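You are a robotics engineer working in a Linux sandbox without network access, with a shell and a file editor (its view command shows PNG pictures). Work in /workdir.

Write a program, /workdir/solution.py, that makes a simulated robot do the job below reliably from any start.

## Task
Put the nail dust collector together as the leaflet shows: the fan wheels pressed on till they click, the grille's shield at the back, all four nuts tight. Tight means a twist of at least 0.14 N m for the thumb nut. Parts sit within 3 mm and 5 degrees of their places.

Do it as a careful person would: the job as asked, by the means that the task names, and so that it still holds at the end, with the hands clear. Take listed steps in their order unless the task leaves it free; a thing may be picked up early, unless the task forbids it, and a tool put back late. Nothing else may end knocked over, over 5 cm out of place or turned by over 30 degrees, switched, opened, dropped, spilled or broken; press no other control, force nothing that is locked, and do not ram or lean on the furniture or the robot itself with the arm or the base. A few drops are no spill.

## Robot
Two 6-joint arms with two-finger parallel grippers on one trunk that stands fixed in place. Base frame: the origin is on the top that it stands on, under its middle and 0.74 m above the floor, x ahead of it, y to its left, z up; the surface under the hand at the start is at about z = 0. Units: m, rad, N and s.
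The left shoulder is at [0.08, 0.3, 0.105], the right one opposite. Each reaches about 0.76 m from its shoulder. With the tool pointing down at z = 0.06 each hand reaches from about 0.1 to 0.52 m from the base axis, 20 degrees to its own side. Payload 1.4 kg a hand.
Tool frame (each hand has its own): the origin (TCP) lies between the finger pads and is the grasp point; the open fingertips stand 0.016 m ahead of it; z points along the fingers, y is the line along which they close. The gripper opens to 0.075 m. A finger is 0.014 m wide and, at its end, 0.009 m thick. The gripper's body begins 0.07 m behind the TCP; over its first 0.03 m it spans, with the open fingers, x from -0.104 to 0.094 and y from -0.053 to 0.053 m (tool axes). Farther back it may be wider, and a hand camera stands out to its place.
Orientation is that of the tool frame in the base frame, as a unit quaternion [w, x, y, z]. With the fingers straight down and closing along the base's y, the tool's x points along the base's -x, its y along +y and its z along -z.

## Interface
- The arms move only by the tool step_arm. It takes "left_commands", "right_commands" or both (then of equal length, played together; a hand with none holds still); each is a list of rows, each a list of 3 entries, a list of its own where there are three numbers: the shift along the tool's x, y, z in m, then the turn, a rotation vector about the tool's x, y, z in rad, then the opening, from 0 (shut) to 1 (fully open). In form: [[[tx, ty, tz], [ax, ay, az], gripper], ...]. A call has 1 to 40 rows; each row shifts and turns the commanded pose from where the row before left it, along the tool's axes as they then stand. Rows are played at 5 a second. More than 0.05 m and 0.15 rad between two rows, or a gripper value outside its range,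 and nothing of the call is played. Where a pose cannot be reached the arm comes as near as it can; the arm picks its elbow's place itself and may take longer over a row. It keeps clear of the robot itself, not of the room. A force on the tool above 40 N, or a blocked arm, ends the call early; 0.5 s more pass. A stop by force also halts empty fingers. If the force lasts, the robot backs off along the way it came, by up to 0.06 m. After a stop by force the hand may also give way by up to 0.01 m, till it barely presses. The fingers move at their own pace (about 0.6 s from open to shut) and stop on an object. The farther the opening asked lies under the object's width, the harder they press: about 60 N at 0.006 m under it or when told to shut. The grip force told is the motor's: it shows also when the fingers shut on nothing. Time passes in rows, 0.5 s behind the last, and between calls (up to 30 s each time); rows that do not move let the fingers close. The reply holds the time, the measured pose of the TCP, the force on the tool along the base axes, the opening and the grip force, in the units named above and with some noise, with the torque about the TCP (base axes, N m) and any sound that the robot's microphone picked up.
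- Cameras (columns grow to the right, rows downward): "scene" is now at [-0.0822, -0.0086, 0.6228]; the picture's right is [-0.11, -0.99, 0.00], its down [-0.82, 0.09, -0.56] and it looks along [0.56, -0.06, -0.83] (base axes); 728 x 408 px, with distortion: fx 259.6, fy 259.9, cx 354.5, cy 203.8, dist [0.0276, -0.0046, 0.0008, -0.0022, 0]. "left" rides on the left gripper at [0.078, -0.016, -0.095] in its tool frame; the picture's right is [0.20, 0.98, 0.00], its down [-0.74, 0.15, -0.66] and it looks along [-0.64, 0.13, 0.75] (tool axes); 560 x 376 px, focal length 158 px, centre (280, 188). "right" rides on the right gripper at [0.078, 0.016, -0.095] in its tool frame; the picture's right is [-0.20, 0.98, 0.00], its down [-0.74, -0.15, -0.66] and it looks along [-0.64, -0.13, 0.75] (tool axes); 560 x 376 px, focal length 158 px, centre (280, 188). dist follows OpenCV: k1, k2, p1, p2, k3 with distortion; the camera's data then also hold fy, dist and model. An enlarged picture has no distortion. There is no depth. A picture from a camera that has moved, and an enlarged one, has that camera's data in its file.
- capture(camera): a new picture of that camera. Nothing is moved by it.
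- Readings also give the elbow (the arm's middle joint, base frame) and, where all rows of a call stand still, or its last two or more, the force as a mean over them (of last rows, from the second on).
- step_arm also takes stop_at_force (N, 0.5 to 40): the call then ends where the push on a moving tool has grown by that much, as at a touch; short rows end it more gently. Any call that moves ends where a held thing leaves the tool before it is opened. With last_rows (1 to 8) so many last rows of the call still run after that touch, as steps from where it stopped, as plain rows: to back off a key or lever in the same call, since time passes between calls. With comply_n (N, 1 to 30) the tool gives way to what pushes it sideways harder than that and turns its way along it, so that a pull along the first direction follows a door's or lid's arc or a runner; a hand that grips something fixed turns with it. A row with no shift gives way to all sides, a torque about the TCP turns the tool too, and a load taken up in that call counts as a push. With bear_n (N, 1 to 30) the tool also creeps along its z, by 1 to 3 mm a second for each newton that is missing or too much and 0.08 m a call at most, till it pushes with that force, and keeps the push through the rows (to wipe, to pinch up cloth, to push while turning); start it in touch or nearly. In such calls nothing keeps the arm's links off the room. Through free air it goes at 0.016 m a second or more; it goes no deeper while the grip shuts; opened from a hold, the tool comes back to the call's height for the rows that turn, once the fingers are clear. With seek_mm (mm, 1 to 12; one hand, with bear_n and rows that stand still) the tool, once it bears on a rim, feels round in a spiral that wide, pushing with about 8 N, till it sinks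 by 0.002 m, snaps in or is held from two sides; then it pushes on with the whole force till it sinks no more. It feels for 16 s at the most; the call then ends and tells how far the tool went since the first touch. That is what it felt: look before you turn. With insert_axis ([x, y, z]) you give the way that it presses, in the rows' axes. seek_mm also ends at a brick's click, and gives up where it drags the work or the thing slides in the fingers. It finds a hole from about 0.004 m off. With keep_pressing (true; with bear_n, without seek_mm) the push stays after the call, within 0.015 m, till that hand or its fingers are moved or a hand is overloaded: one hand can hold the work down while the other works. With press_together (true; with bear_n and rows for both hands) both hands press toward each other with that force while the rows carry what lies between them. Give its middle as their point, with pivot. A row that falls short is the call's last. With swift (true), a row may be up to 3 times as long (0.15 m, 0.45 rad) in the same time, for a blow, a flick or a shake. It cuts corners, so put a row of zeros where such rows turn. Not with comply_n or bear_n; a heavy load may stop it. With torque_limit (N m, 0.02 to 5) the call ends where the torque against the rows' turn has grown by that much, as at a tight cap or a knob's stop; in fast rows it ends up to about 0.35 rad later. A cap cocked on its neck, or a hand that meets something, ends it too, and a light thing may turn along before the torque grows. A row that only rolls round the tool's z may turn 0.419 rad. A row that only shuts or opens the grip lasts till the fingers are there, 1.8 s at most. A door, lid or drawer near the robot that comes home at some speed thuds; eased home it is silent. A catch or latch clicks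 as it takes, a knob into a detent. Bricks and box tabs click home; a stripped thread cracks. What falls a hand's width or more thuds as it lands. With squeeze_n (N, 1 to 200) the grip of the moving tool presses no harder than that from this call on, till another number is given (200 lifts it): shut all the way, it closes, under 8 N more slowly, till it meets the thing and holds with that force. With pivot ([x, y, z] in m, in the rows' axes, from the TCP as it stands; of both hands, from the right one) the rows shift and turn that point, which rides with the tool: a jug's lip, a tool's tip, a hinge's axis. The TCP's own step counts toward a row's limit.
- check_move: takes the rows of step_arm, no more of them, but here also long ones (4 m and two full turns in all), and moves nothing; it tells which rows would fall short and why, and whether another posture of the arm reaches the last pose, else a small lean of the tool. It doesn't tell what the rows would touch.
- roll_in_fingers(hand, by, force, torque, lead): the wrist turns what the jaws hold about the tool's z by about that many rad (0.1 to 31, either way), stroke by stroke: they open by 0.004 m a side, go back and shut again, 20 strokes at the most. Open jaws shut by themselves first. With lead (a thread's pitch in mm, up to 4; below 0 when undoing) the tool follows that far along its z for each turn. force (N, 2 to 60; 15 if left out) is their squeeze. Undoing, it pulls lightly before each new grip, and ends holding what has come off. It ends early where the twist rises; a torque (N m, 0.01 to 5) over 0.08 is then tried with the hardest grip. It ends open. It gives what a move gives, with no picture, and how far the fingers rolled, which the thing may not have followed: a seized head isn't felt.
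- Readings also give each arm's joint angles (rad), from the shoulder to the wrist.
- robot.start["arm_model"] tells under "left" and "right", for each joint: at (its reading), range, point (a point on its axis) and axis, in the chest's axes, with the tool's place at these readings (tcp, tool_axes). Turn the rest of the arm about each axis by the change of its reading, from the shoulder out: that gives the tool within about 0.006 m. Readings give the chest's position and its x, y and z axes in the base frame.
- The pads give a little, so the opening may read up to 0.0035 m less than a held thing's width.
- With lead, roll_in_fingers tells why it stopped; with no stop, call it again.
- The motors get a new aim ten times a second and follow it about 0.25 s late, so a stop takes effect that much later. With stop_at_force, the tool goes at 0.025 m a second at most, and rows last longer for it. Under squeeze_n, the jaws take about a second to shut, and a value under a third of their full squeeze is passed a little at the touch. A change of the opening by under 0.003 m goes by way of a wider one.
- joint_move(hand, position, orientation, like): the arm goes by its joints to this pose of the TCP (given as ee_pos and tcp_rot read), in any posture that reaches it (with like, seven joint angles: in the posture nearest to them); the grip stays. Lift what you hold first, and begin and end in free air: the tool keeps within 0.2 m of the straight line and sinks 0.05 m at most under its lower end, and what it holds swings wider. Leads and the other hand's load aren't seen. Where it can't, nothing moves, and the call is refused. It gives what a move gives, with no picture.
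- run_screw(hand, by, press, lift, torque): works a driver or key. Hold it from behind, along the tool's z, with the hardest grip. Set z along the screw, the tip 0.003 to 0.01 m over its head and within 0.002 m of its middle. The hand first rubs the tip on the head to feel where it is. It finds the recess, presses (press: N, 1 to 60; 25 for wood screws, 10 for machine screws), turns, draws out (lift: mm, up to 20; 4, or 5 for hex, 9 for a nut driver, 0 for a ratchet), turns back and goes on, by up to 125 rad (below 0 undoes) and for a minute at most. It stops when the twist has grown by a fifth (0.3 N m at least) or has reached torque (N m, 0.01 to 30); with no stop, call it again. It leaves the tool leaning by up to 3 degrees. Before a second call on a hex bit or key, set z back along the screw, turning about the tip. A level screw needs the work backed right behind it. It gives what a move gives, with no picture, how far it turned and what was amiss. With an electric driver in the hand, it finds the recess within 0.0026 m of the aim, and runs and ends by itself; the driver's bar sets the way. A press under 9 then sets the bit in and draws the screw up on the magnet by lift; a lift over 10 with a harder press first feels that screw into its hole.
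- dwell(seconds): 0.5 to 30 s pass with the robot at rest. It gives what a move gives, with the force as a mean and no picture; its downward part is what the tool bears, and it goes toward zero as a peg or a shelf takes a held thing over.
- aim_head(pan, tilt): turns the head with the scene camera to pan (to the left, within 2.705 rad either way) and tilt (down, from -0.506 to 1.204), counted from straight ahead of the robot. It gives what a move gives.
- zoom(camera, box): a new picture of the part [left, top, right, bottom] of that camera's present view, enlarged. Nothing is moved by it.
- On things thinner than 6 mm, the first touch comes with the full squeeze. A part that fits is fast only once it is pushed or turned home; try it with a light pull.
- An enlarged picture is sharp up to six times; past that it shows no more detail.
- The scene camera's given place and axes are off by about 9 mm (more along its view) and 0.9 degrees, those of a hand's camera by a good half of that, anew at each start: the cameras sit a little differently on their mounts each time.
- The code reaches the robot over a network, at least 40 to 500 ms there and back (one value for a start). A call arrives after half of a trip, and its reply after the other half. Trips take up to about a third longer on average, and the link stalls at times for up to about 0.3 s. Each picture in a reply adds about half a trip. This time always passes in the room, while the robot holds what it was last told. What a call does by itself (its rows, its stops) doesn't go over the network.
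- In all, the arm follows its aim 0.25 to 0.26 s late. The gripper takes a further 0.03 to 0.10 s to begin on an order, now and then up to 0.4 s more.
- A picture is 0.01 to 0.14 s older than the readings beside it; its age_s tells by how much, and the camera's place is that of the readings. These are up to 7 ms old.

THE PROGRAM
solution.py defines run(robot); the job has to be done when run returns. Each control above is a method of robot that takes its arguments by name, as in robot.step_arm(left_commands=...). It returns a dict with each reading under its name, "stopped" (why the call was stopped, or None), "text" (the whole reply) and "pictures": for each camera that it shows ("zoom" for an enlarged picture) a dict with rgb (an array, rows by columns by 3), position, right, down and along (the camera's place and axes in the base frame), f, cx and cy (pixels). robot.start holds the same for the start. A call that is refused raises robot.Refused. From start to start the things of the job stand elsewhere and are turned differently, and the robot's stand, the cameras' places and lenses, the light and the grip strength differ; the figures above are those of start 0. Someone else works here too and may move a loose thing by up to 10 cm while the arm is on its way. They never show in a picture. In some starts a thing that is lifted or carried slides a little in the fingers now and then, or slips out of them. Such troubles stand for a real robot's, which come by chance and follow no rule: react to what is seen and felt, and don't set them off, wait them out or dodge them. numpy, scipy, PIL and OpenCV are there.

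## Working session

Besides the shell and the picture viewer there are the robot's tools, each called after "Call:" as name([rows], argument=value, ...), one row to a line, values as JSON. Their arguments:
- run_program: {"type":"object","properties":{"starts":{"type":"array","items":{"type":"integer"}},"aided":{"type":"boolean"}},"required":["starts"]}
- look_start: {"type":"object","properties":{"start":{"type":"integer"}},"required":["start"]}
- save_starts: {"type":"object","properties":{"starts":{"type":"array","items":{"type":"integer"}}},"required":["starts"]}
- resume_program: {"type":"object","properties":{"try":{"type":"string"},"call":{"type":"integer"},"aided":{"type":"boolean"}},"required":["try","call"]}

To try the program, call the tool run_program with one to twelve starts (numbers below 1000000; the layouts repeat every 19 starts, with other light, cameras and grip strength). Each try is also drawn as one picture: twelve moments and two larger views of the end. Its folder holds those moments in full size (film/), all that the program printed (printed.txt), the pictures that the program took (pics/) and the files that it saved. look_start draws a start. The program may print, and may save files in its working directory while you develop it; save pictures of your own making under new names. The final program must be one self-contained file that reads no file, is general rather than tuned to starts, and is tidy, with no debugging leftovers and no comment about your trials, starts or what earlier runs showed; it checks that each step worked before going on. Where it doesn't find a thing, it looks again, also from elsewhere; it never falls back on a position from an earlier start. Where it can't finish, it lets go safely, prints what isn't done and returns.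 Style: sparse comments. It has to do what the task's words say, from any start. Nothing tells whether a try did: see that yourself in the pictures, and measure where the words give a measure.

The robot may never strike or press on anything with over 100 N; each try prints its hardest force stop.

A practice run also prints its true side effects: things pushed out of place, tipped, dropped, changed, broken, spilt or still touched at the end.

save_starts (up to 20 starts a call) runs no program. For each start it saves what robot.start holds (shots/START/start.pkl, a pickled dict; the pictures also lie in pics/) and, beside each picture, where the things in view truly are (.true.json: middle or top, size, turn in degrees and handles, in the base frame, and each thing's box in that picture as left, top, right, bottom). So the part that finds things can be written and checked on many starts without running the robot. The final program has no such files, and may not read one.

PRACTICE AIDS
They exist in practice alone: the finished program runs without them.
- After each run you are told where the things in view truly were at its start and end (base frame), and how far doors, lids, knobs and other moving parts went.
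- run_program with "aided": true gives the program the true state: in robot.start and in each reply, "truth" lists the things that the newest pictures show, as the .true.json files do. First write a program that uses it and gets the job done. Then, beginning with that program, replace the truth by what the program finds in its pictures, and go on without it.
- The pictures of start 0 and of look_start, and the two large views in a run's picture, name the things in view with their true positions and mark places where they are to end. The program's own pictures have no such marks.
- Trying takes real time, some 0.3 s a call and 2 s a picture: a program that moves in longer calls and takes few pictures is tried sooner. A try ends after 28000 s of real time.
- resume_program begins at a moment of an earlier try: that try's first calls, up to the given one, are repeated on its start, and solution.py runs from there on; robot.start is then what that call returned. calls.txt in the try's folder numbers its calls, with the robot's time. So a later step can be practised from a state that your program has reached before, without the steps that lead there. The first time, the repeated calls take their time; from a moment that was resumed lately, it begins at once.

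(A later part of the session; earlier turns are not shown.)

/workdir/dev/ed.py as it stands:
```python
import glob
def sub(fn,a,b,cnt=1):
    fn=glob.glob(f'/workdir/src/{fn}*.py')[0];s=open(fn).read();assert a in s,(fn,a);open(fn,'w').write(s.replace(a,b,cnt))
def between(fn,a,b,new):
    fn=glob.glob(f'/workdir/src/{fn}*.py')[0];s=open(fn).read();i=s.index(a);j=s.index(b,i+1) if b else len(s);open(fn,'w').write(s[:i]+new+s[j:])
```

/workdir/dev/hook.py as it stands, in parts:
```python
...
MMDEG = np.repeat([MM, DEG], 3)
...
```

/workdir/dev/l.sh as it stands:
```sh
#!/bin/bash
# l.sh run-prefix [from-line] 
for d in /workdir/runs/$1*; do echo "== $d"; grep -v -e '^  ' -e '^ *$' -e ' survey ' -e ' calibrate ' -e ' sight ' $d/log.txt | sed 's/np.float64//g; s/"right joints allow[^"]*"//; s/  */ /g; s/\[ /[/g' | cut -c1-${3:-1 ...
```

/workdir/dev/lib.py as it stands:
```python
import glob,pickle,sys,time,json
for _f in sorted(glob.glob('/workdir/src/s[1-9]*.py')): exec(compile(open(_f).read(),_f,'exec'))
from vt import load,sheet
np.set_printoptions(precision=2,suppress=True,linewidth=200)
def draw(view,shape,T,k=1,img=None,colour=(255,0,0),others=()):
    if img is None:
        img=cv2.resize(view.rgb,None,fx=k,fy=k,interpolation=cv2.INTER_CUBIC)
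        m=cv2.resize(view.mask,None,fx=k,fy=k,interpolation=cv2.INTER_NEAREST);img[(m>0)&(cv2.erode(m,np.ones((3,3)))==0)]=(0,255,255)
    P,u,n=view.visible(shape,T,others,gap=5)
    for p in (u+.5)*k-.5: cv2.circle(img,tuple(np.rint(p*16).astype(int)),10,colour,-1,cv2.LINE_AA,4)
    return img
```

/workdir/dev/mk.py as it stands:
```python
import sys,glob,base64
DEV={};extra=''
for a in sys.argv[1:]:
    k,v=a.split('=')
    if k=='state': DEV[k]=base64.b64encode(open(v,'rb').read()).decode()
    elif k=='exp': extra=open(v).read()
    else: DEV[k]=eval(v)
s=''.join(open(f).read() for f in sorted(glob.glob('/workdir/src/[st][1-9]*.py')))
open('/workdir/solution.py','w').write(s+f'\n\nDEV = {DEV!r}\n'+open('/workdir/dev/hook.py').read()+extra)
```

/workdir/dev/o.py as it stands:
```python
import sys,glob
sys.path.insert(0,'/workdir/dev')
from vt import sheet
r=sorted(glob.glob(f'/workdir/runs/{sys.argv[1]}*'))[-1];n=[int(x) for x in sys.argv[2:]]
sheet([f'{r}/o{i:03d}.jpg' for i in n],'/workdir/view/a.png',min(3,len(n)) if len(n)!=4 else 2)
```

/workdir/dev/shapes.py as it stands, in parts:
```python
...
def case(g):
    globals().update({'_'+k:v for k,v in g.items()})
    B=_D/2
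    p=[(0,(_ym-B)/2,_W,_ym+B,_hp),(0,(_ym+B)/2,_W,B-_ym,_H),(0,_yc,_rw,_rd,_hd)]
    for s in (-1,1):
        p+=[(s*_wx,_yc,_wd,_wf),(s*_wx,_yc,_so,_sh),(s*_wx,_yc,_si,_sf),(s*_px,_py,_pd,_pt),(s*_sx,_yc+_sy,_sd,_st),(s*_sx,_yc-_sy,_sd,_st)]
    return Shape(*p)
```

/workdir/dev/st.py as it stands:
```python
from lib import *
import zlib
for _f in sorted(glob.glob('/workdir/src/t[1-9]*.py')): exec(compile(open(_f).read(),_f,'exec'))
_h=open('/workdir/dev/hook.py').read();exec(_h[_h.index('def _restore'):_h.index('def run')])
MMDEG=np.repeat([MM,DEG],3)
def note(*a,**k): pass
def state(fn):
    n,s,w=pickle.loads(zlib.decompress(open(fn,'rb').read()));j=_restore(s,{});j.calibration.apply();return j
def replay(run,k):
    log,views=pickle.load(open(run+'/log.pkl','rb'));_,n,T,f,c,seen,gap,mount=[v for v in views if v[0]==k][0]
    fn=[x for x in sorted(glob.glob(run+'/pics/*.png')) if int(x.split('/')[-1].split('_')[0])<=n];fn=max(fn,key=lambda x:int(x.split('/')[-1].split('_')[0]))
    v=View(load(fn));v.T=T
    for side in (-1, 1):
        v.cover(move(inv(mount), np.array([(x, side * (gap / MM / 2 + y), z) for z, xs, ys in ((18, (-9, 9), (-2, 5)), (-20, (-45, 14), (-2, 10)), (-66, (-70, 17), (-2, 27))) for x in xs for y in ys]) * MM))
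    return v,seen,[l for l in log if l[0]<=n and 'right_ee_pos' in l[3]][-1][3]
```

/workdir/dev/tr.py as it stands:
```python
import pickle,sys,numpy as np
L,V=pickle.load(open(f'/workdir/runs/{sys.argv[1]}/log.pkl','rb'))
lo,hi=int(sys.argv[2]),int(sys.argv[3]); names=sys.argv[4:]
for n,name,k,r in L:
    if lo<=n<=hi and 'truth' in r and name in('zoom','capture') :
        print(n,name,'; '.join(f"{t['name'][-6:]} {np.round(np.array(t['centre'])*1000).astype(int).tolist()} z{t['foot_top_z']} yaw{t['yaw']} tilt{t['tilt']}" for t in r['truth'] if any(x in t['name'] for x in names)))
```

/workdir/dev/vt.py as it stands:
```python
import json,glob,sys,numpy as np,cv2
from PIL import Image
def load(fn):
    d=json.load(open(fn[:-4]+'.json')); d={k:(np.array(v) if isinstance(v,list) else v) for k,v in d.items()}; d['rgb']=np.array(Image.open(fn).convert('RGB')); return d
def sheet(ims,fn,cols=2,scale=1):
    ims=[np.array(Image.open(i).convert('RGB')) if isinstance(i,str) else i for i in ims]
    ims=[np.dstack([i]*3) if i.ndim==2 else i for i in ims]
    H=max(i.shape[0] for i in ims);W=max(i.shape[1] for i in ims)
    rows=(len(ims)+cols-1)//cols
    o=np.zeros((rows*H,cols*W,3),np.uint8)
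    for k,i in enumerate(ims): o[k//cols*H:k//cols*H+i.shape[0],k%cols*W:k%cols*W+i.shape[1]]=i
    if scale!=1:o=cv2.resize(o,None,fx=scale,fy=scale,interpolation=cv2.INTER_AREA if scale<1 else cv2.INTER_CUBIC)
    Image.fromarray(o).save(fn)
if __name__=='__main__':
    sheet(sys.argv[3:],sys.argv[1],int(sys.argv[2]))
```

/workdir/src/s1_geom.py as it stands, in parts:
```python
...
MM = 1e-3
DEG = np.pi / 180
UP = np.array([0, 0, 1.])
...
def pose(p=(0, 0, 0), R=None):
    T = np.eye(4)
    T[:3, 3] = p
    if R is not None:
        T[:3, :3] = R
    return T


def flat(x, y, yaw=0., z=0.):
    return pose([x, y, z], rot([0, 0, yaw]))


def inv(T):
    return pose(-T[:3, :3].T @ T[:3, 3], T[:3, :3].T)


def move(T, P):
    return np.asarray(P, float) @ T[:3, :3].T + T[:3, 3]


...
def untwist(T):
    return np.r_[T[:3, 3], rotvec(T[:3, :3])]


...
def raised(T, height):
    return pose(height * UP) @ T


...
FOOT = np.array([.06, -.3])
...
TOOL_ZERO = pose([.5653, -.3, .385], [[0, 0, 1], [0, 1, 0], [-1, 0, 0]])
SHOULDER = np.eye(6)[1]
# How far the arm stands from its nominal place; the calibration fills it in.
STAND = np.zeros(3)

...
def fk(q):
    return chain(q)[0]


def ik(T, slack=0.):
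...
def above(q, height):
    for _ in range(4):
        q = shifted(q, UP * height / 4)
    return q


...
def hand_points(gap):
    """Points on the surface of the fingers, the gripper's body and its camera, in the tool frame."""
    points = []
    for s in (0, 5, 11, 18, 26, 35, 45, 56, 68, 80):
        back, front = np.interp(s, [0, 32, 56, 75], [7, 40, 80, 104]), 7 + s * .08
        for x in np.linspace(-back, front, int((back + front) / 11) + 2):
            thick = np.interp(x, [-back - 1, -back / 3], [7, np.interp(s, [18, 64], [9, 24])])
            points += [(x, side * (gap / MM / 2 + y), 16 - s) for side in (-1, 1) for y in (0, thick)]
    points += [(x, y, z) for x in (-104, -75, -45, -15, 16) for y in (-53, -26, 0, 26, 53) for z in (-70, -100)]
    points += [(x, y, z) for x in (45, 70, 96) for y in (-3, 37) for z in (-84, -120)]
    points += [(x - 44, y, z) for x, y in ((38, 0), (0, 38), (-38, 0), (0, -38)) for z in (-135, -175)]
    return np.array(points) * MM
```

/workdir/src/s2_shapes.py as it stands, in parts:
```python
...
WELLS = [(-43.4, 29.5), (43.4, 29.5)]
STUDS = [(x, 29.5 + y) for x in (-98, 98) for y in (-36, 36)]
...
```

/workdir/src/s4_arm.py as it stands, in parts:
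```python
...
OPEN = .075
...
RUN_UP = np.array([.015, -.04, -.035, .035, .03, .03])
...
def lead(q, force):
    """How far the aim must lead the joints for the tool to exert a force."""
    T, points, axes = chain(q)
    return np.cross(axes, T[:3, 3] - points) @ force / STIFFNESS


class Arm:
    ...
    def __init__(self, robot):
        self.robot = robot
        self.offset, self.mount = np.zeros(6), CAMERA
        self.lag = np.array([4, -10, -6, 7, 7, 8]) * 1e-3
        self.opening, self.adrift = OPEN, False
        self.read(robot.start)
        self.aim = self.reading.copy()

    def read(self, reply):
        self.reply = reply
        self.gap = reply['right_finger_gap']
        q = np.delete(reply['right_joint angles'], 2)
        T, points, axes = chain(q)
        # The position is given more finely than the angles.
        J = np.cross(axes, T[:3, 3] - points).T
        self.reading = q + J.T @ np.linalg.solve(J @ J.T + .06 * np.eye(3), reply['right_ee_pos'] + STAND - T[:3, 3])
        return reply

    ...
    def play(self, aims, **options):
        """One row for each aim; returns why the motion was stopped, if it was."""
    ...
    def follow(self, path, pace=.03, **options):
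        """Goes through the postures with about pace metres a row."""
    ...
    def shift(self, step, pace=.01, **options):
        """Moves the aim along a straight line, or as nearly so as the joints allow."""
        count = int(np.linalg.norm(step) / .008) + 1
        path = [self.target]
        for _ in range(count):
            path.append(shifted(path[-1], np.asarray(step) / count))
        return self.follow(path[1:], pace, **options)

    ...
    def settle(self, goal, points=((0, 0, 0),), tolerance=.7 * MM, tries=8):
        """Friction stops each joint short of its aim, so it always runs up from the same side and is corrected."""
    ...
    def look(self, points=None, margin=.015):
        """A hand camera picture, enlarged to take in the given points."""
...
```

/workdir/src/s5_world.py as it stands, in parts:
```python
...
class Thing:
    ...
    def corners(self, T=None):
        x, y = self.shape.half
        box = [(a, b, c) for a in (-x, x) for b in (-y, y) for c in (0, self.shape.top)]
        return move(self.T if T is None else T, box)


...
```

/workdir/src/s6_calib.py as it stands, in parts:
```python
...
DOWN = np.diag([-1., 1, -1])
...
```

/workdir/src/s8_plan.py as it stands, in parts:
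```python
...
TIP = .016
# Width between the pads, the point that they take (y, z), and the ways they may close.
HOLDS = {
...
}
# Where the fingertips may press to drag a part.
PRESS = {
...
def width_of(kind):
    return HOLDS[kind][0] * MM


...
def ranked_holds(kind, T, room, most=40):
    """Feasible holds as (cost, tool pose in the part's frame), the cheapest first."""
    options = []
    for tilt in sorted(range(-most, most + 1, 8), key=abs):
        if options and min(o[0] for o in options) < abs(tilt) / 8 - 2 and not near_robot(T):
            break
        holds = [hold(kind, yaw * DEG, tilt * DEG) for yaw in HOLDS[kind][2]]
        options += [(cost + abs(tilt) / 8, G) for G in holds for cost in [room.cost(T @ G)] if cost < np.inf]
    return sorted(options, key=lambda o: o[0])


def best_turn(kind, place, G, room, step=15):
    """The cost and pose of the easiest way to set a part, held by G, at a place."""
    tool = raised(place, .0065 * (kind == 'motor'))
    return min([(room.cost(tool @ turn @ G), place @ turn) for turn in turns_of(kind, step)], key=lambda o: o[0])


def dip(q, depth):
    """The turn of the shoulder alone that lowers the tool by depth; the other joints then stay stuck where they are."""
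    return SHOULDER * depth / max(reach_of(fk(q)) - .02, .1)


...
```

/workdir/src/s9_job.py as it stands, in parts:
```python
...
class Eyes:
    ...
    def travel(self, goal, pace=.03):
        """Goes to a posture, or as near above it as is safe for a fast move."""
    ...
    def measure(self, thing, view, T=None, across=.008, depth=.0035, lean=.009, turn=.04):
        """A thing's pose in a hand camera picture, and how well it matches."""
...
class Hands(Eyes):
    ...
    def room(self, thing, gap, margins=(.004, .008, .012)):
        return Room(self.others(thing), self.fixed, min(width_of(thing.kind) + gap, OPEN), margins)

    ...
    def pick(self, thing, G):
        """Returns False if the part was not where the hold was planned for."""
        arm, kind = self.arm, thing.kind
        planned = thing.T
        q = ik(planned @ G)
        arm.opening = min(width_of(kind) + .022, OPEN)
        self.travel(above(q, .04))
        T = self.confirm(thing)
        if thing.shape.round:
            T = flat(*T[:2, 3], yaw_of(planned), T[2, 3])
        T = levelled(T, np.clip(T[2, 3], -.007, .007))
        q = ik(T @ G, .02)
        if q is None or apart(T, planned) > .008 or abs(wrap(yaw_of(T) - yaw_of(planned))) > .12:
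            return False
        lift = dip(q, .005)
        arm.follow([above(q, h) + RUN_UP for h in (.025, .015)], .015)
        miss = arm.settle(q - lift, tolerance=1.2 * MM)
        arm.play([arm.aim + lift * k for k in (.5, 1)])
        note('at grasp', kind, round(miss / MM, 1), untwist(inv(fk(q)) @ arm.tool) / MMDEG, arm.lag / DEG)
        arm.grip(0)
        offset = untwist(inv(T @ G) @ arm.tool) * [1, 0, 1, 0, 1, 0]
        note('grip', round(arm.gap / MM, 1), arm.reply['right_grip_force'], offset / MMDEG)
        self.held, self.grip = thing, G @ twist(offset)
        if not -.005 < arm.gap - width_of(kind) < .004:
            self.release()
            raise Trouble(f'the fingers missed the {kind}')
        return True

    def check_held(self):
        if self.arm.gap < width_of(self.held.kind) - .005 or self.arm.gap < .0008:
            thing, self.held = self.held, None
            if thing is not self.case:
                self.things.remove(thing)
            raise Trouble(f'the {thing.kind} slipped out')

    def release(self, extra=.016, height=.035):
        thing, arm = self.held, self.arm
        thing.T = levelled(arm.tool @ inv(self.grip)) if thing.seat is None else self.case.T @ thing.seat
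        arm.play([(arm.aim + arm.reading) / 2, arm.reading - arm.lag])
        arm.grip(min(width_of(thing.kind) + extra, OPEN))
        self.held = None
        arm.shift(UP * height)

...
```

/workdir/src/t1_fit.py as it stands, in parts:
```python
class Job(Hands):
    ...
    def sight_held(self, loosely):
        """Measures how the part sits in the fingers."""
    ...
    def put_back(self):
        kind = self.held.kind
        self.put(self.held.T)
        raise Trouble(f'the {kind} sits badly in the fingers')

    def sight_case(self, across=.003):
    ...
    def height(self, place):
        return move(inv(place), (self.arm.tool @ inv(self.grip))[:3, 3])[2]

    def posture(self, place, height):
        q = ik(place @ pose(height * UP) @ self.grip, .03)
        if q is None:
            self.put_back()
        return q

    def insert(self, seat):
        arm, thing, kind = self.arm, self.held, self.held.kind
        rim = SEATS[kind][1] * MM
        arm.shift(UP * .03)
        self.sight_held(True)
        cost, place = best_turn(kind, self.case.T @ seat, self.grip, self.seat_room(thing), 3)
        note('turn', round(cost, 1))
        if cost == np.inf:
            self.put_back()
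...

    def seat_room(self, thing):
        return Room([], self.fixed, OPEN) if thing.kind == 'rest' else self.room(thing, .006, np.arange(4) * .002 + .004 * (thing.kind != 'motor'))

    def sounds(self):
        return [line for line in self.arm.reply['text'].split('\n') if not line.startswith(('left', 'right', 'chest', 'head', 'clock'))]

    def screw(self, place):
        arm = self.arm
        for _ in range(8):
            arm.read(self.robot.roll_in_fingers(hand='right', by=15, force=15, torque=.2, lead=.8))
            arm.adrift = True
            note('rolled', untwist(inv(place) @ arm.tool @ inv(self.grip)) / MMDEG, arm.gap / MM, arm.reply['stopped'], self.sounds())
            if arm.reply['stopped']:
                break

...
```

View /workdir/view/a.png

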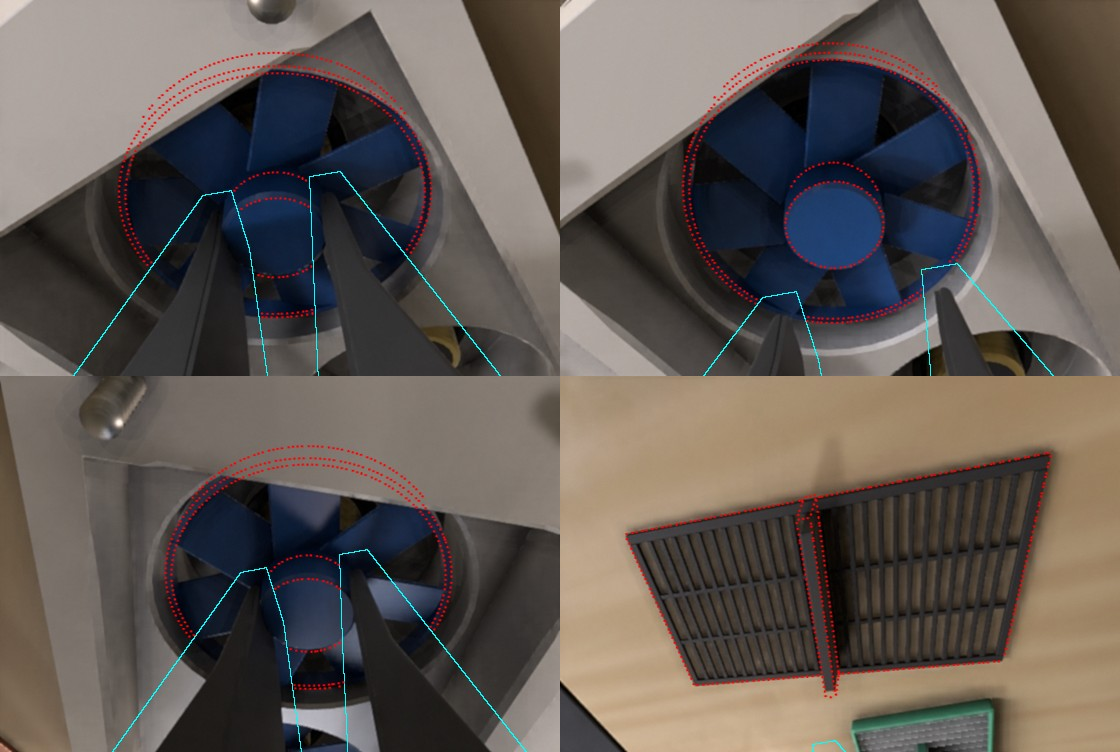

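```bash
cd /workdir; cat > dev/e12.py <<'E'
def experiment(job):
    arm = job.arm
    def say(tag):
        r = arm.reply; T = arm.tool
        note(tag, (move(inv(job.case.T) @ T, [0, 0, TIP])) / MM, 'F', T[:3, :3].T @ r['right_wrist_force'], 'M', 100 * T[:3, :3].T @ r['right_moment'], job.sounds())
    for index in (0, 1):
        thing = job.seated['wheel', index]
        G = pose([0, 0, .016 + TIP], DOWN)
        cost, place = best_turn('wheel', thing.T, G, job.room(thing, -.0233), 5)
        q = ik(place @ G)
        arm.opening = 0
        job.travel(above(q, .04))
        arm.follow([above(q, h) + RUN_UP for h in (.025, .015)], .015)
        lift = dip(q, .005)
        arm.settle(q - lift, [[0, 0, TIP]])
        say('hover')
        arm.play([arm.aim + lift * k for k in (.5, 1, 1.5)])
        say('dip')
        if index == 0:
            base = arm.aim.copy()
            for force in (5, 10, 15, 20, 25, 30, 34, 38):
                arm.play([base + lead(arm.q, -force * UP)] * 2)
                say(f'lead {force}')
                if arm.adrift or job.sounds(): break
            job.measure(thing, arm.look(thing.corners(), .008), None, .002, .003, .03, .02)
            if not arm.adrift: arm.play([(arm.aim + base) / 2, base])
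        else:
            for force in (10, 18, 24, 30):
                arm.read(job.robot.step_arm(right_commands=[[[0, 0, 0], [0, 0, 0], 0]] * 15, bear_n=force))
                say(f'bear {force}')
                if job.sounds(): break
            job.measure(thing, arm.look(thing.corners(), .008), None, .002, .003, .03, .02)
            arm.aim = arm.reading.copy()
        arm.shift(UP * .05)
        job.measure(thing, arm.look(thing.corners(), .008), None, .002, .003, .03, .02)
E
python3 dev/mk.py state=runs/023_start2/state287.z exp=dev/e12.py
cat > /tmp/a.py <<'E'
import sys; sys.path.insert(0,'/workdir/dev')
from st import *
for r in (.25,.33,.38,.5):
  for roll in (-1.5,0,1.5):
    q=ik(flat(FOOT[0]+r,FOOT[1],roll,.06)@pose(R=DOWN))
    if q is not None: print(r,roll,untwist(fk(q+RUN_UP)@inv(fk(q)))[3:]/DEG,(move(fk(q+RUN_UP),[0,0,.02])-move(fk(q),[0,0,.02]))/MM)
E
python3 /tmp/a.py
```

```text
0.25 -1.5 [-2.04 -2.01 -0.89] [ 4.73 -2.38 16.57]
0.25 0 [-1.67 -2.33 -0.89] [ 4.32 -0.46 17.93]
0.25 1.5 [-1.24 -2.58 -0.89] [ 3.89 -0.84 19.02]
0.33 -1.5 [-1.96 -2.09 -0.89] [ 4.57 -0.99 19.86]
0.33 0 [-1.67 -2.33 -0.89] [ 3.52  0.73 21.25]
0.33 1.5 [-1.35 -2.53 -0.89] [ 3.29  0.09 22.34]
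0.38 -1.5 [-1.92 -2.12 -0.89] [ 4.01 -0.12 21.96]
0.38 0 [-1.67 -2.33 -0.89] [ 2.55  1.47 23.32]
0.38 1.5 [-1.39 -2.5  -0.89] [ 2.54  0.68 24.45]
```

Call:
resume_program(try="023_start2", call=287, aided=true)

```text
start 2: the program ran to its end; ended at 527 s after 32 calls; force stops 0; side effects: dc wheel0 is still touched; picture: runs/024_start2/film.png
truly, at the start (base frame, m): dust collector case middle [0.486, -0.269, 0.041], turned 143.0 degrees; fan motor middle [0.291, 0.009, 0.014], turned -33.0 degrees; pleated filter middle [0.548, -0.476, 0.011], turned 134.0 degrees; fan motor middle [0.264, -0.107, 0.014], turned -133.0 degrees; pleated filter middle [0.657, -0.524, 0.011], turned 145.0 degrees; fan guard middle [0.486, -0.584, 0.011], turned -54.0 degrees; top grille middle [0.317, -0.406, 0.014], turned 141.0 degrees; wrist rest middle [0.713, -0.428, 0.018], turned 135.0 degrees; fan wheel middle [0.19, -0.23, 0.008], turned -34.0 degrees; fan wheel middle [0.063, -0.103, 0.008], turned -21.0 degrees; thumb nut middle [0.348, -0.121, 0.008], turned -135.0 degrees; thumb nut middle [0.403, -0.017, 0.008], turned 113.0 degrees; thumb nut middle [0.231, -0.154, 0.008], turned -58.0 degrees; thumb nut middle [0.171, -0.094, 0.008], turned 83.0 degrees; bamboo tray middle [0.288, 0.391, 0.015], turned 45.0 degrees; dust collector leaflet middle [0.242, -0.609, 0.133], turned 132.0 degrees
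truly, at the end (base frame, m): dust collector case middle [0.392, -0.183, 0.041], turned 111.0 degrees; fan motor middle [0.349, -0.154, 0.021], turned -156.0 degrees; pleated filter middle [0.548, -0.476, 0.011], turned 134.0 degrees; fan motor middle [0.38, -0.235, 0.021], turned -85.0 degrees; pleated filter middle [0.657, -0.524, 0.011], turned 145.0 degrees; top grille middle [0.317, -0.406, 0.014], turned 141.0 degrees; wrist rest middle [0.713, -0.428, 0.018], turned 135.0 degrees; fan wheel middle [0.349, -0.154, 0.033], turned -82.0 degrees; fan wheel middle [0.38, -0.235, 0.033], turned 148.0 degrees; thumb nut middle [0.199, 0.045, 0.008], turned -89.0 degrees; thumb nut middle [0.403, -0.017, 0.008], turned 113.0 degrees; thumb nut middle [0.231, -0.154, 0.008], turned -58.0 degrees; thumb nut middle [0.171, -0.094, 0.008], turned 83.0 degrees; bamboo tray middle [0.288, 0.391, 0.015], turned 45.0 degrees
```

```bash
cd /workdir; dev/l.sh 024 100 220; python3 dev/tr.py 024_start2 222 400 wheel
```

```text
== /workdir/runs/024_start2
293 484s hover [-43.6 28.6 45.4] F [1.7 1.4 -0.1] M [4.2 0. 7. ] [] 
294 485s dip [-43.9 31.1 38.8] F [1.8 0.3 -2. ] M [3.9 1. 1. ] ['heard: snap'] 
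295 486s lead 5 [-43.4 30.5 37.2] F [0.7 -0.9 -6. ] M [-4.7 6. 3. ] [] 
296 487s lead 10 [-43.2 30.5 36.4] F [4.8 0.5 -8.6] M [-1. 3.9 -3. ] [] 
297 488s lead 15 [-43.2 30.4 35.6] F [3. 0.4 -14. ] M [-0.9 23.5 -0.9] [] 
298 489s lead 20 [-44.3 30.2 34.7] F [3.7 1. -19. ] M [-2.1 20.1 2.1] [] 
299 490s lead 25 [-44.3 30.1 33.8] F [5.9 -0.2 -20.9] M [-0.8 23.5 -2.9] [] 
300 492s lead 30 [-44.4 30.2 32.9] F [3.4 0.2 -26.7] M [-3.4 37.3 3.1] [] 
301 493s lead 34 [-44.3 31.5 30.9] F [0.3 0.5 -31.3] M [-3. 56. 2.1] [] 
302 494s lead 38 [-44.1 32. 27.7] F [0.8 -0.3 -32.8] M [-5.7 50.2 2. ] [] 
303 494s measure wheel 0.43 [5.2 5.1 -5.1 2.7 -1.4 -0.5] #1
306 499s measure wheel 0.6 [-0.5 0.3 -3.6 -0.8 0.6 -0.1] #2
311 508s hover [42.7 33.2 46.5] F [0.1 1.1 -2.6] M [4. 7. 4.9] [] 
312 509s dip [42. 35.7 38.2] F [3.4 1.2 -0.3] M [0.5 -0.9 2. ] ['heard: snap'] 
313 513s bear 10 [42.1 35.3 36.2] F [-3.6 0.7 -12. ] M [6.4 26.1 3.1] [] 
314 516s bear 18 [42.1 35.2 35. ] F [-3.8 0.2 -20. ] M [-2. 42. 0.1] [] 
315 520s bear 24 [41.9 35.3 33.7] F [0.6 0.8 -24.7] M [1.4 55.7 2.2] [] 
316 524s bear 30 [41.3 37.1 29.9] F [1.2 1.1 -31.4] M [-3.8 60.7 3.2] [] 
317 524s measure wheel 0.65 [-2.2 -4.1 8.8 -0.2 0.2 0.2] #3
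319 527s measure wheel 0.66 [2.3 5.6 -5.8 -1.2 0.1 0.1] #4
319 527s real 54 cpu 7 
303 zoom  wheel [349, -154, 34] z[0.027, 0.042] yaw-82.0 tilt0;  wheel [380, -235, 33] z[0.025, 0.041] yaw148.0 tilt0
306 zoom  wheel [349, -154, 34] z[0.027, 0.042] yaw-82.0 tilt0;  wheel [380, -235, 33] z[0.025, 0.041] yaw148.0 tilt0
317 zoom  wheel [349, -154, 33] z[0.025, 0.041] yaw-82.0 tilt1;  wheel [380, -235, 33] z[0.025, 0.041] yaw148.0 tilt0
319 zoom  wheel [349, -154, 33] z[0.025, 0.041] yaw-82.0 tilt0;  wheel [380, -235, 33] z[0.025, 0.041] yaw148.0 tilt0
```

```bash
cd /workdir; cat > /tmp/p.py <<'E'
import sys; sys.path.insert(0,'/workdir/dev')
from ed import *
sub('s1',"""    points += [(x, y, z) for x in (-104, -75,""","""    points += [(-np.interp(s, *FINGER_BACK), side * (gap / MM / 2 + y), 16 - s)
               for s in np.arange(8, 60, 2.5) for side in (-1, 1) for y in (0, 7)]
    points += [(x, y, z) for x in (-104, -75,""")
sub('s1',"np.interp(s, [0, 32, 56, 75], [7, 40, 80, 104])","np.interp(s, *FINGER_BACK)")
sub('s1',"SHOULDER = np.eye(6)[1]\n","SHOULDER = np.eye(6)[1]\nFINGER_BACK = [0, 32, 56, 75], [7, 41, 80, 104]\n")
sub('s4',"""        self.gap = reply['right_finger_gap']
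""","""        self.gap = reply['right_finger_gap']
        self.heard += ' '.join(re.findall(r'heard: (.*)', reply['text']))
""")
sub('s4',"self.opening, self.adrift = OPEN, False","self.opening, self.adrift, self.heard = OPEN, False, ''")
between('s8',"# Width between the pads","# Where the fingertips",'''# Width between the pads, the point that they take (y, z), the top of what they take, and the ways they may close.
HOLDS = {
    'case': (10.4, (-18.6, 52), 65, (0, 180)),
    'motor': (32, (0, 15.5), 20, range(0, 360, 15)),
    'wheel': (23.3, (0, 13), 16, range(0, 360, 15)),
    'guard': (5.2, (0, 12), 22, (90, 270)),
    'filter': (6.2, (0, 15.5), 21, (90, 270)),
    'grille': (3.2, (51.4, 12), 28, (0, 180)),
    'nut': (21.5, (0, 9), 16, range(0, 360, 15)),
    'rest': (44, (0, 20), 33, (0, 180)),
}
# Places in the case, how far above its place a part first meets the case, and from how far it may slide home.
SEATS = {
    'motor': ([(x, y, 5.4) for x, y in WELLS], 11, 6.5),
    'wheel': ([(x, y, 23) for x, y in WELLS], 10, 6),
    'guard': ([(0, 29.5, 41.4)], 23.4, 0),
    'filter': ([(-44, 29.5, 44.2), (44, 29.5, 44.2)], 20.6, 0),
    'grille': ([(0, 29.5, 64.8)], 14.2, 0),
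    'nut': ([(x, y, 67.8) for x, y in STUDS], 11.2, 0),
    'rest': ([(0, -57, 42)], 5, 0),
}
''')
sub('s8',"for yaw in HOLDS[kind][2]]","for yaw in HOLDS[kind][3]]")
sub('s8',"raised(place, .0065 * (kind == 'motor'))","raised(place, SEATS[kind][2] * MM)")
between('s9',"        lift = dip(q, .005)\n        arm.follow([above(q, h) + RUN_UP","        note('at grasp'",'''        # The fingertips find their place above the part, and then the shoulder alone lowers them.
        depth = (HOLDS[kind][2] - HOLDS[kind][1][1] + 7) * MM
        lift = dip(q, depth)
        arm.follow([q - lift + RUN_UP], .015)
        miss = arm.settle(q - lift, tolerance=1.2 * MM)
        if miss > .005:
            return False
        arm.play(np.linspace(arm.aim, arm.aim + lift, 2 + int(depth / .005))[1:])
''')
sub('s9',"self.travel(above(q, .04))\n        T = self.confirm","self.travel(above(q, .045))\n        T = self.confirm")
between('t1',"    def insert(self, seat):","    def seat_room",'''    def align(self, seat, rim, bias):
        """Hangs the held part just over its seat; returns the seat's place and the shoulder's turn down to the rim."""
        arm, sole = self.arm, self.held.shape.sole
        place = self.sight_case() @ seat
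        for attempt in range(5):
            q = self.posture(place @ bias, rim)
            lift = dip(q, .005)
            heights = np.arange(self.height(place) - rim, .015, -.01)
            if len(heights):
                arm.follow([above(q, h) - arm.lag + RUN_UP / 2 for h in heights], .012)
            miss = arm.settle(q - lift, move(inv(self.grip), sole[::7]), .45 * MM)
            self.sight_held(False)
            place = self.sight_case(.0015) @ seat
            off = move(inv(place @ bias) @ fk(arm.q + lift) @ inv(self.grip), sole) - sole
            if self.held.shape.round:
                off = off.mean(0, keepdims=True)
            note('hover', round(miss / MM, 2), untwist(inv(place) @ fk(arm.q + lift) @ inv(self.grip)) / MMDEG)
            if np.abs(off[:, :2]).max() < (.55 + .15 * attempt) * MM:
                break
        return place, lift

    def insert(self, seat):
        arm, thing, kind = self.arm, self.held, self.held.kind
        rim, slack = np.array(SEATS[kind][1:]) * MM
        arm.shift(UP * .03)
        self.sight_held(True)
        cost, place = best_turn(kind, self.case.T @ seat, self.grip, self.seat_room(thing), 3)
        note('turn', round(cost, 1))
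        if cost == np.inf:
            self.put_back()
        seat = inv(self.case.T) @ place
        clear = max(.088 - seat[2, 3], rim + .015)
        self.travel(above(self.posture(place, 0), clear))
        arm.settle(above(self.posture(place, 0), clear), tolerance=2 * MM)
        self.check_held()
        place, lift = self.align(seat, rim, np.eye(4))
        state = lambda tag: note(tag, untwist(inv(place) @ arm.tool @ inv(self.grip)) / MMDEG, arm.reply['right_wrist_force'], arm.reply['right_moment'], arm.heard)
        arm.heard = ''
        arm.play([arm.aim + lift * k for k in (.4, .8, 1.2, 1.6, 2, 2.4)])
        state('dipped')
        heights = np.arange(self.height(place) - .002, slack - .004, -.002)
        if self.height(place) < rim - .002 and len(heights):
            arm.follow([self.posture(place, h) - arm.lag for h in heights], .004)
            state('lowered')
        if not slack:
            base = arm.aim.copy()
            arm.play([base + lead(arm.q, -force * UP) for force in (2, 4)])
            state('pressed')
        place = self.sight_case(.0015) @ seat
        T, quality = self.measure(thing, arm.look(thing.corners(arm.tool @ inv(self.grip)), .008), arm.tool @ inv(self.grip), .002, .003, .03, .02)
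        note('BOTTOM', kind, quality, untwist(inv(place) @ T) / MMDEG)
        if kind == 'nut':
            self.screw(place)
        thing.seat = seat
        self.release(.006, clear)
        case = self.sight_case()
        T, quality = self.measure(thing, arm.look(thing.corners(), .008), case @ seat, .002, .003, .03, .02)
        note('seated', kind, round(quality, 2), untwist(inv(case @ seat) @ T) / MMDEG)
        if kind == 'wheel' and 'snap' not in arm.heard:
            self.click(thing)

    def click(self, wheel):
        """Presses on the hub with the shut fingertips."""
        arm = self.arm
        G = pose((wheel.shape.top + TIP) * UP, DOWN)
        q = ik(best_turn('wheel', wheel.T, G, self.room(wheel, -width_of('wheel')), 5)[1] @ G)
        arm.opening = 0
        self.travel(above(q, .035))
        lift = dip(q, .007)
        arm.follow([q - lift + RUN_UP], .015)
        arm.settle(q - lift, [[0, 0, TIP]], MM)
        hover = arm.aim
        arm.play([hover + lift * k for k in (.4, .8, 1.2)])
        for force in (4, 10, 16, 22):
            stopped = arm.play([hover + lift * 1.2 + lead(q, -force * UP)] * 2)
            note('click', force, arm.heard)
            if stopped or 'snap' in arm.heard:
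                break
        arm.follow([q - lift, above(q, .045)], .01)

''')
between('t1',"    def sounds(self):","    def screw","")
sub('t1',"arm.reply['stopped'], self.sounds())","arm.reply['stopped'], arm.heard, arm.reply['text'].split('\\n')[0], arm.reply['text'].split('\\n')[-1])")
sub('s9',"""    def release(self, extra=.016, height=.035):""","""    def release(self, extra=.016, height=.035):""")
E
python3 /tmp/p.py; sed -i "s/        for a, b in DEV.get('defaults'.*/        _job.arm.heard = ''/" dev/hook.py; python3 dev/mk.py until=8 state=runs/023_start2/state287.z
```

```text
(no output)
```

Call:
resume_program(try="023_start2", call=287, aided=true)

```text
start 2: the program ran to its end; ended at 843 s after 230 calls; force stops 0; side effects: none; picture: runs/025_start2/film.png
truly, at the start (base frame, m): dust collector case middle [0.486, -0.269, 0.041], turned 143.0 degrees; fan motor middle [0.291, 0.009, 0.014], turned -33.0 degrees; pleated filter middle [0.548, -0.476, 0.011], turned 134.0 degrees; fan motor middle [0.264, -0.107, 0.014], turned -133.0 degrees; pleated filter middle [0.657, -0.524, 0.011], turned 145.0 degrees; fan guard middle [0.486, -0.584, 0.011], turned -54.0 degrees; top grille middle [0.317, -0.406, 0.014], turned 141.0 degrees; wrist rest middle [0.713, -0.428, 0.018], turned 135.0 degrees; fan wheel middle [0.19, -0.23, 0.008], turned -34.0 degrees; fan wheel middle [0.063, -0.103, 0.008], turned -21.0 degrees; thumb nut middle [0.348, -0.121, 0.008], turned -135.0 degrees; thumb nut middle [0.403, -0.017, 0.008], turned 113.0 degrees; thumb nut middle [0.231, -0.154, 0.008], turned -58.0 degrees; thumb nut middle [0.171, -0.094, 0.008], turned 83.0 degrees; bamboo tray middle [0.288, 0.391, 0.015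], turned 45.0 degrees; dust collector leaflet middle [0.242, -0.609, 0.133], turned 132.0 degrees
truly, at the end (base frame, m): dust collector case middle [0.392, -0.183, 0.041], turned 111.0 degrees; pleated filter middle [0.379, -0.235, 0.056], turned -69.0 degrees; pleated filter middle [0.349, -0.154, 0.056], turned -69.0 degrees; fan guard middle [0.365, -0.195, 0.053], turned -69.0 degrees; top grille middle [0.37, -0.2, 0.095], turned 112.0 degrees; wrist rest middle [0.713, -0.428, 0.018], turned 135.0 degrees; thumb nut middle [0.199, 0.045, 0.008], turned -89.0 degrees; thumb nut middle [0.403, -0.017, 0.008], turned 113.0 degrees; thumb nut middle [0.231, -0.154, 0.008], turned -58.0 degrees; thumb nut middle [0.171, -0.094, 0.008], turned 83.0 degrees; bamboo tray middle [0.288, 0.391, 0.015], turned 45.0 degrees; dust collector leaflet middle [0.242, -0.609, 0.133], turned 132.0 degrees
```

```bash
cd /workdir; dev/l.sh 025 100 200 | grep -v -e 'measure case' -e ' held 0.4'
```

```text
== /workdir/runs/025_start2
333 539s measure guard 0.75 [-0.6 -2.7 -1.6 0. -0.3 0.4] #12
333 539s seated guard 0.75 [-0.6 -2.7 -1.6 0. -0.3 0.4] 
333 539s CHECKPOINT 5 
333 539s fetch filter [545.2 -478.8] [(2.0), (2.2), (2.5)] 
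336 547s measure filter 0.65 [-5.4 -3.7 1. -0.8 0.6 -0.5] #13
342 558s at grasp filter 1.0 [-0.3 0.5 -1. -0.3 0.3 -0.2] [0.1 -0.3 -0.9 0.6 0.6 0.4] 
343 559s grip 4.5 53.0 [0.2 -0. 0.1 -0. 0.4 -0. ] 
345 560s held 1 0.66 [1.2 0. -0.8 -0.2 0.2 -0.4] #14
345 560s turn 0.0 
359 584s hover 0.48 [1. -0.4 19.6 -0.5 -0.2 -0.1] 
368 600s hover 0.67 [-0.2 -0.6 21.7 -0.5 0.2 0.5] 
376 614s hover 0.19 [-0.5 1.3 18.4 0.3 0.6 0. ] 
386 632s hover 1.31 [0.8 1. 18.7 -0.4 -0.3 0. ] 
387 636s dipped [0.2 -0.8 12.2 -1.4 -0.1 0.3] [0.2, 0.6, 0.8] [-0.02, 0.01, -0.08] 
388 638s lowered [-0.6 -0.4 -3.5 -0.9 0.3 0.3] [8.1, 2.6, 5.7] [-0.19, 0.32, -0.01] 
389 639s pressed [-1. 0. -4.1 -0.6 0.2 0.3] [7.0, 2.2, 8.5] [-0.14, 0.51, -0.01] 
391 639s measure filter 0.74 [0.3 0.8 2.1 0.8 -1.2 -0.2] #25
391 639s BOTTOM filter 0.7423808452660456 [-0.6 0.6 -1.8 0.1 -0.9 0.1] 
396 644s measure filter 0.84 [-0.7 0.1 -1.7 0.5 -0.9 0. ] #27
396 644s seated filter 0.84 [-0.7 0.1 -1.7 0.5 -0.9 0. ] 
396 644s CHECKPOINT 6 
396 644s bring filter inf [((1.7), None)] [-0.1 0. -0. ] 
399 652s measure filter 0.55 [-14.3 -1.4 0.3 -0.3 2.4 -0.2] #28
399 652s bring filter inf [((1.8), None)] [-0.1 0.1 -0. ] 
402 660s measure filter 0.57 [5.4 -0.1 1.2 0.3 -1.5 -0.6] #29
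404 667s pressed [4.8 -2.8 -6.1] 
405 672s dragged [-130.6 50.5 -0. ] [-138.5 55.7 0. ] 
408 675s measure filter 0.58 [-8.1 -2.3 -2.6 -0.8 3. 0.4] #30
408 675s fetch filter [528.6 -477.4] [(0.4), (1.2), (1.2)] 
411 683s measure filter 0.86 [-0.3 -1.1 1.1 -0. -0.2 -0.5] #31
415 690s at grasp filter 0.8 [-0.1 -1. 1.4 0.1 0.2 0. ] [0.3 -0.5 -0.9 0.3 0.6 0.5] 
416 691s grip 4.4 53.0 [0. -0. 2.2 0. 0.2 0. ] 
418 692s held 1 0.64 [0.2 -0.2 -1. -0.3 0.9 0.2] #32
418 692s turn 0.0 
433 717s hover 0.64 [1.2 -0.9 21.1 -0.5 -0.4 -0.6] 
436 720s hover 0.33 [-0.2 -0.2 21.2 -0.7 1.3 0.4] 
437 723s dipped [-0.2 -1.4 13.5 -1.7 1.3 0.5] [-1.4, -0.3, 0.5] [-0.01, -0.02, 0.01] 
438 725s lowered [0.6 -0.6 -0.3 -0.8 0.7 0.5] [6.1, 3.3, 6.6] [-0.14, -0.02, 0.05] 
439 726s pressed [-0. -0.4 -1.2 -0.5 0.5 0.5] [7.5, 3.1, 9.7] [-0.3, 0.47, 0.13] 
441 726s measure filter 0.63 [-0.3 2.4 -1.7 2.3 -3. -0.6] #39
441 726s BOTTOM filter 0.6335829910062393 [0.7 1.6 -2.4 1.8 -2.4 -0.3] 
446 732s measure filter 0.82 [-0.6 -1. 0.3 -0.6 -0.4 0.1] #41
446 732s seated filter 0.82 [-0.6 -1. 0.3 -0.6 -0.4 0.1] 
446 732s CHECKPOINT 7 
446 732s bring grille inf [((3.8), None)] [0. 0. -0.] 
449 738s measure grille 0.6 [-2.5 0.7 -1.1 -0.5 0.9 -0.6] #42
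451 742s pressed [3.8 -1.8 -1.3] 
452 744s dragged [1.9 40. -0. ] [1.2 41. 0. ] 
455 747s measure grille 0.6 [-1.1 2.7 -2.2 3.1 -0.9 0.8] #43
455 747s fetch grille [316.4 -370.3] [(0.2), (1.2), (1.3)] 
458 752s measure grille 0.69 [-2.5 2.6 -0.7 -0.1 0.7 -1. ] #44
462 759s at grasp grille 0.7 [0.2 -1.2 3. -0.1 -0. -0.2] [0.3 -0.2 -0.5 -0.1 0.6 0.5] 
463 760s grip 3.5 52.8 [0.5 -0. 2.8 -0. 0.1 -0. ] 
465 761s held 1 0.71 [0.1 2.6 0.6 -0.4 0.2 -0.2] #45
465 761s turn 0.2 
475 777s hover 0.49 [4.9 1.6 19.1 0.8 0.4 -0.3] 
485 794s hover 1.01 [-1.7 -2.1 12. -0.9 0.3 -0.1] 
495 810s hover 1.48 [-4.2 -0.3 13.8 -0.3 0.6 -0.3] 
501 819s hover 0.54 [3.5 1.8 19.2 1.1 0.3 -0.3] 
508 830s hover 0.48 [-2.6 -2.6 10.5 -1. 0.4 0.4] 
509 835s dipped [-1.2 -3. 14. -1.1 -0. 0.5] [-3.9, -1.8, 9.3] [-0.44, -0.1, -0.02] 
510 836s pressed [-2.3 -2.7 13.4 -0.9 -0.1 0.5] [-4.1, -0.4, 13.4] [-0.45, -0.01, -0.11] 
512 836s measure grille 0.72 [0.1 0. 0.1 -0.2 0.8 -0. ] #58
512 836s BOTTOM grille 0.7217645637113836 [-5.3 -2.9 14.4 -1.5 0.8 0.3] 
517 840s measure grille 0.64 [0.1 -2.1 -1.3 -1. 0.2 0.9] #60
517 840s seated grille 0.64 [0.1 -2.1 -1.3 -1. 0.2 0.9] 
517 840s CHECKPOINT 8 
517 840s real 447 cpu 53 
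```

```bash
cd /workdir; dev/l.sh 025 200 200 | sed -n '1,22p;/fetch grille/,$p'; python3 dev/o.py 025_start2 45 46 47 48 49 50 59 60;  python3 dev/tr.py 025_start2 465 520 grille case
```

```text
== /workdir/runs/025_start2
287 0s fetch guard [479.7 -584.2] [(1.4), (2.4), (4.6)] 
290 479s measure guard 0.88 [-9.7 -4.5 3.6 -0.3 0. -0.1] #1
290 479s fetch guard [488.9 -589.5] [(2.9), (3.8)] 
293 482s measure guard 0.82 [0.8 -0.1 2. 0.1 -0.5 0.1] #2
298 492s at grasp guard 1.1 [0.5 1.2 0.1 -0. 0. -0.1] [0.1 0. -0.9 -1.4 0.7 0.6] 
299 493s grip 4.7 53.8 [-0.7 -0. -0. 0. -0.2 -0. ] 
301 494s held 1 0.81 [0.5 0.1 -0.2 -0. -0.6 -0.4] #3
301 494s turn 0.0 
306 504s measure case 0.67 [-0.8 -0.9 -1.1 0.2 0.1 0. ] #4
314 516s held 0.4 0.79 [0.1 -0. -0.1 -0.2 -0.2 0. ] #5
315 516s measure case 0.68 [0.5 -0.2 -1. 0.1 0. -0.1] #6
315 516s hover 0.63 [-1. 0.2 24.3 0.4 0.4 0. ] 
322 529s held 0.4 0.82 [-0.1 -0. 0.1 -0. 0.1 0. ] #7
323 529s measure case 0.66 [-0.2 -0.4 0.2 -0. 0. -0.1] #8
323 529s hover 0.68 [-0.5 0.2 21.9 0. -0.1 0.1] 
324 532s dipped [-0.2 0.6 11.4 1.7 -0.4 0.3] [-4.1, -0.6, -2.0] [0.01, 0.01, 0.03] 
325 533s lowered [0.1 0.1 -2.4 0.8 -0.3 0.3] [1.5, 1.0, 3.2] [-0.17, -0.04, -0.02] 
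326 534s pressed [0. 0.4 -3.7 0.5 -0.3 0.3] [0.6, 1.0, 7.2] [-0.34, 0.28, -0.03] 
327 534s measure case 0.73 [-0.2 0.5 -1.5 0.1 0.1 0. ] #9
328 534s measure guard 0.71 [-0.8 -0.7 0.4 -0.1 0.1 -0. ] #10
328 534s BOTTOM guard 0.7085568939852063 [-0.7 -0.6 -1.7 0.2 -0.2 0.2] 
455 747s fetch grille [316.4 -370.3] [(0.2), (1.2), (1.3)] 
458 752s measure grille 0.69 [-2.5 2.6 -0.7 -0.1 0.7 -1. ] #44
462 759s at grasp grille 0.7 [0.2 -1.2 3. -0.1 -0. -0.2] [0.3 -0.2 -0.5 -0.1 0.6 0.5] 
463 760s grip 3.5 52.8 [0.5 -0. 2.8 -0. 0.1 -0. ] 
465 761s held 1 0.71 [0.1 2.6 0.6 -0.4 0.2 -0.2] #45
465 761s turn 0.2 
470 770s measure case 0.71 [-2.7 -1.7 -0.9 -0.1 -0.4 0.5] #46
474 777s held 0.4 0.74 [-0.3 0.2 0.1 0.1 0. -0.1] #47
475 777s measure case 0.63 [-3.8 -3.5 -4.3 -1.2 -0.7 0.3] #48
475 777s hover 0.49 [4.9 1.6 19.1 0.8 0.4 -0.3] 
484 794s held 0.4 0.72 [-0. 0.1 0.1 0. 0.9 -0.2] #49
485 794s measure case 0.67 [0.6 3.6 -1.9 -0.6 -0.3 -0.3] #50
485 794s hover 1.01 [-1.7 -2.1 12. -0.9 0.3 -0.1] 
494 810s held 0.4 0.7 [0.7 -0.1 -0.1 -0. 0.2 0.2] #51
495 810s measure case 0.61 [3. 0.2 -0.8 -0.2 -0.5 0.1] #52
495 810s hover 1.48 [-4.2 -0.3 13.8 -0.3 0.6 -0.3] 
500 819s held 0.4 0.7 [-0.1 0. -0.1 0.1 0. 0. ] #53
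501 819s measure case 0.63 [-3.5 -3.5 -4.9 -1.2 -0.7 0.3] #54
501 819s hover 0.54 [3.5 1.8 19.2 1.1 0.3 -0.3] 
507 830s held 0.4 0.7 [0.5 -0. 0. 0. 0.7 -0.1] #55
508 830s measure case 0.63 [1. 3.9 -0.9 -0.2 -0.5 -0.3] #56
508 830s hover 0.48 [-2.6 -2.6 10.5 -1. 0.4 0.4] 
509 835s dipped [-1.2 -3. 14. -1.1 -0. 0.5] [-3.9, -1.8, 9.3] [-0.44, -0.1, -0.02] 
510 836s pressed [-2.3 -2.7 13.4 -0.9 -0.1 0.5] [-4.1, -0.4, 13.4] [-0.45, -0.01, -0.11] 
511 836s measure case 0.65 [3.3 0.8 -2. 0.2 -0.6 0.1] #57
512 836s measure grille 0.72 [0.1 0. 0.1 -0.2 0.8 -0. ] #58
512 836s BOTTOM grille 0.7217645637113836 [-5.3 -2.9 14.4 -1.5 0.8 0.3] 
516 840s measure case 0.47 [1.8 -0.1 -0.3 -0.1 -0.4 -0.3] #59
517 840s measure grille 0.64 [0.1 -2.1 -1.3 -1. 0.2 0.9] #60
517 840s seated grille 0.64 [0.1 -2.1 -1.3 -1. 0.2 0.9] 
517 840s CHECKPOINT 8 
517 840s real 447 cpu 53 
465 zoom r case [392, -183, 41] z[0.0, 0.081] yaw111.0 tilt0; grille [313, -375, 36] z[0.019, 0.052] yaw141.0 tilt1
470 zoom r case [392, -183, 41] z[0.0, 0.081] yaw111.0 tilt0; grille [363, -196, 110] z[0.094, 0.125] yaw111.0 tilt1
474 zoom r case [392, -183, 41] z[0.0, 0.081] yaw111.0 tilt0; grille [366, -198, 100] z[0.084, 0.117] yaw112.0 tilt2
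475 zoom r case [392, -183, 41] z[0.0, 0.081] yaw111.0 tilt0; grille [366, -198, 100] z[0.084, 0.117] yaw112.0 tilt2
484 zoom r case [392, -183, 41] z[0.0, 0.081] yaw111.0 tilt0; grille [369, -202, 97] z[0.08, 0.114] yaw112.0 tilt3
485 zoom r case [392, -183, 41] z[0.0, 0.081] yaw111.0 tilt0; grille [369, -202, 97] z[0.08, 0.114] yaw112.0 tilt3
494 zoom r case [392, -183, 41] z[0.0, 0.081] yaw111.0 tilt0; grille [367, -202, 100] z[0.084, 0.116] yaw112.0 tilt2
495 zoom r case [392, -183, 41] z[0.0, 0.081] yaw111.0 tilt0; grille [367, -202, 100] z[0.084, 0.116] yaw112.0 tilt2
500 zoom r case [392, -183, 41] z[0.0, 0.081] yaw111.0 tilt0; grille [366, -198, 101] z[0.084, 0.117] yaw112.0 tilt2
501 zoom r case [392, -183, 41] z[0.0, 0.081] yaw111.0 tilt0; grille [366, -198, 101] z[0.084, 0.117] yaw112.0 tilt2
507 zoom r case [392, -183, 41] z[0.0, 0.081] yaw111.0 tilt0; grille [369, -201, 97] z[0.08, 0.113] yaw112.0 tilt3
508 zoom r case [392, -183, 41] z[0.0, 0.081] yaw111.0 tilt0; grille [369, -201, 97] z[0.08, 0.113] yaw112.0 tilt3
511 zoom r case [392, -183, 41] z[0.0, 0.081] yaw111.0 tilt0; grille [369, -201, 96] z[0.081, 0.112] yaw112.0 tilt2
512 zoom r case [392, -183, 41] z[0.0, 0.081] yaw111.0 tilt0; grille [369, -201, 96] z[0.081, 0.112] yaw112.0 tilt2
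516 zoom r case [392, -183, 41] z[0.0, 0.081] yaw111.0 tilt0; grille [370, -200, 95] z[0.081, 0.109] yaw112.0 tilt0
517 zoom r case [392, -183, 41] z[0.0, 0.081] yaw111.0 tilt0; grille [370, -200, 95] z[0.081, 0.109] yaw112.0 tilt0
```

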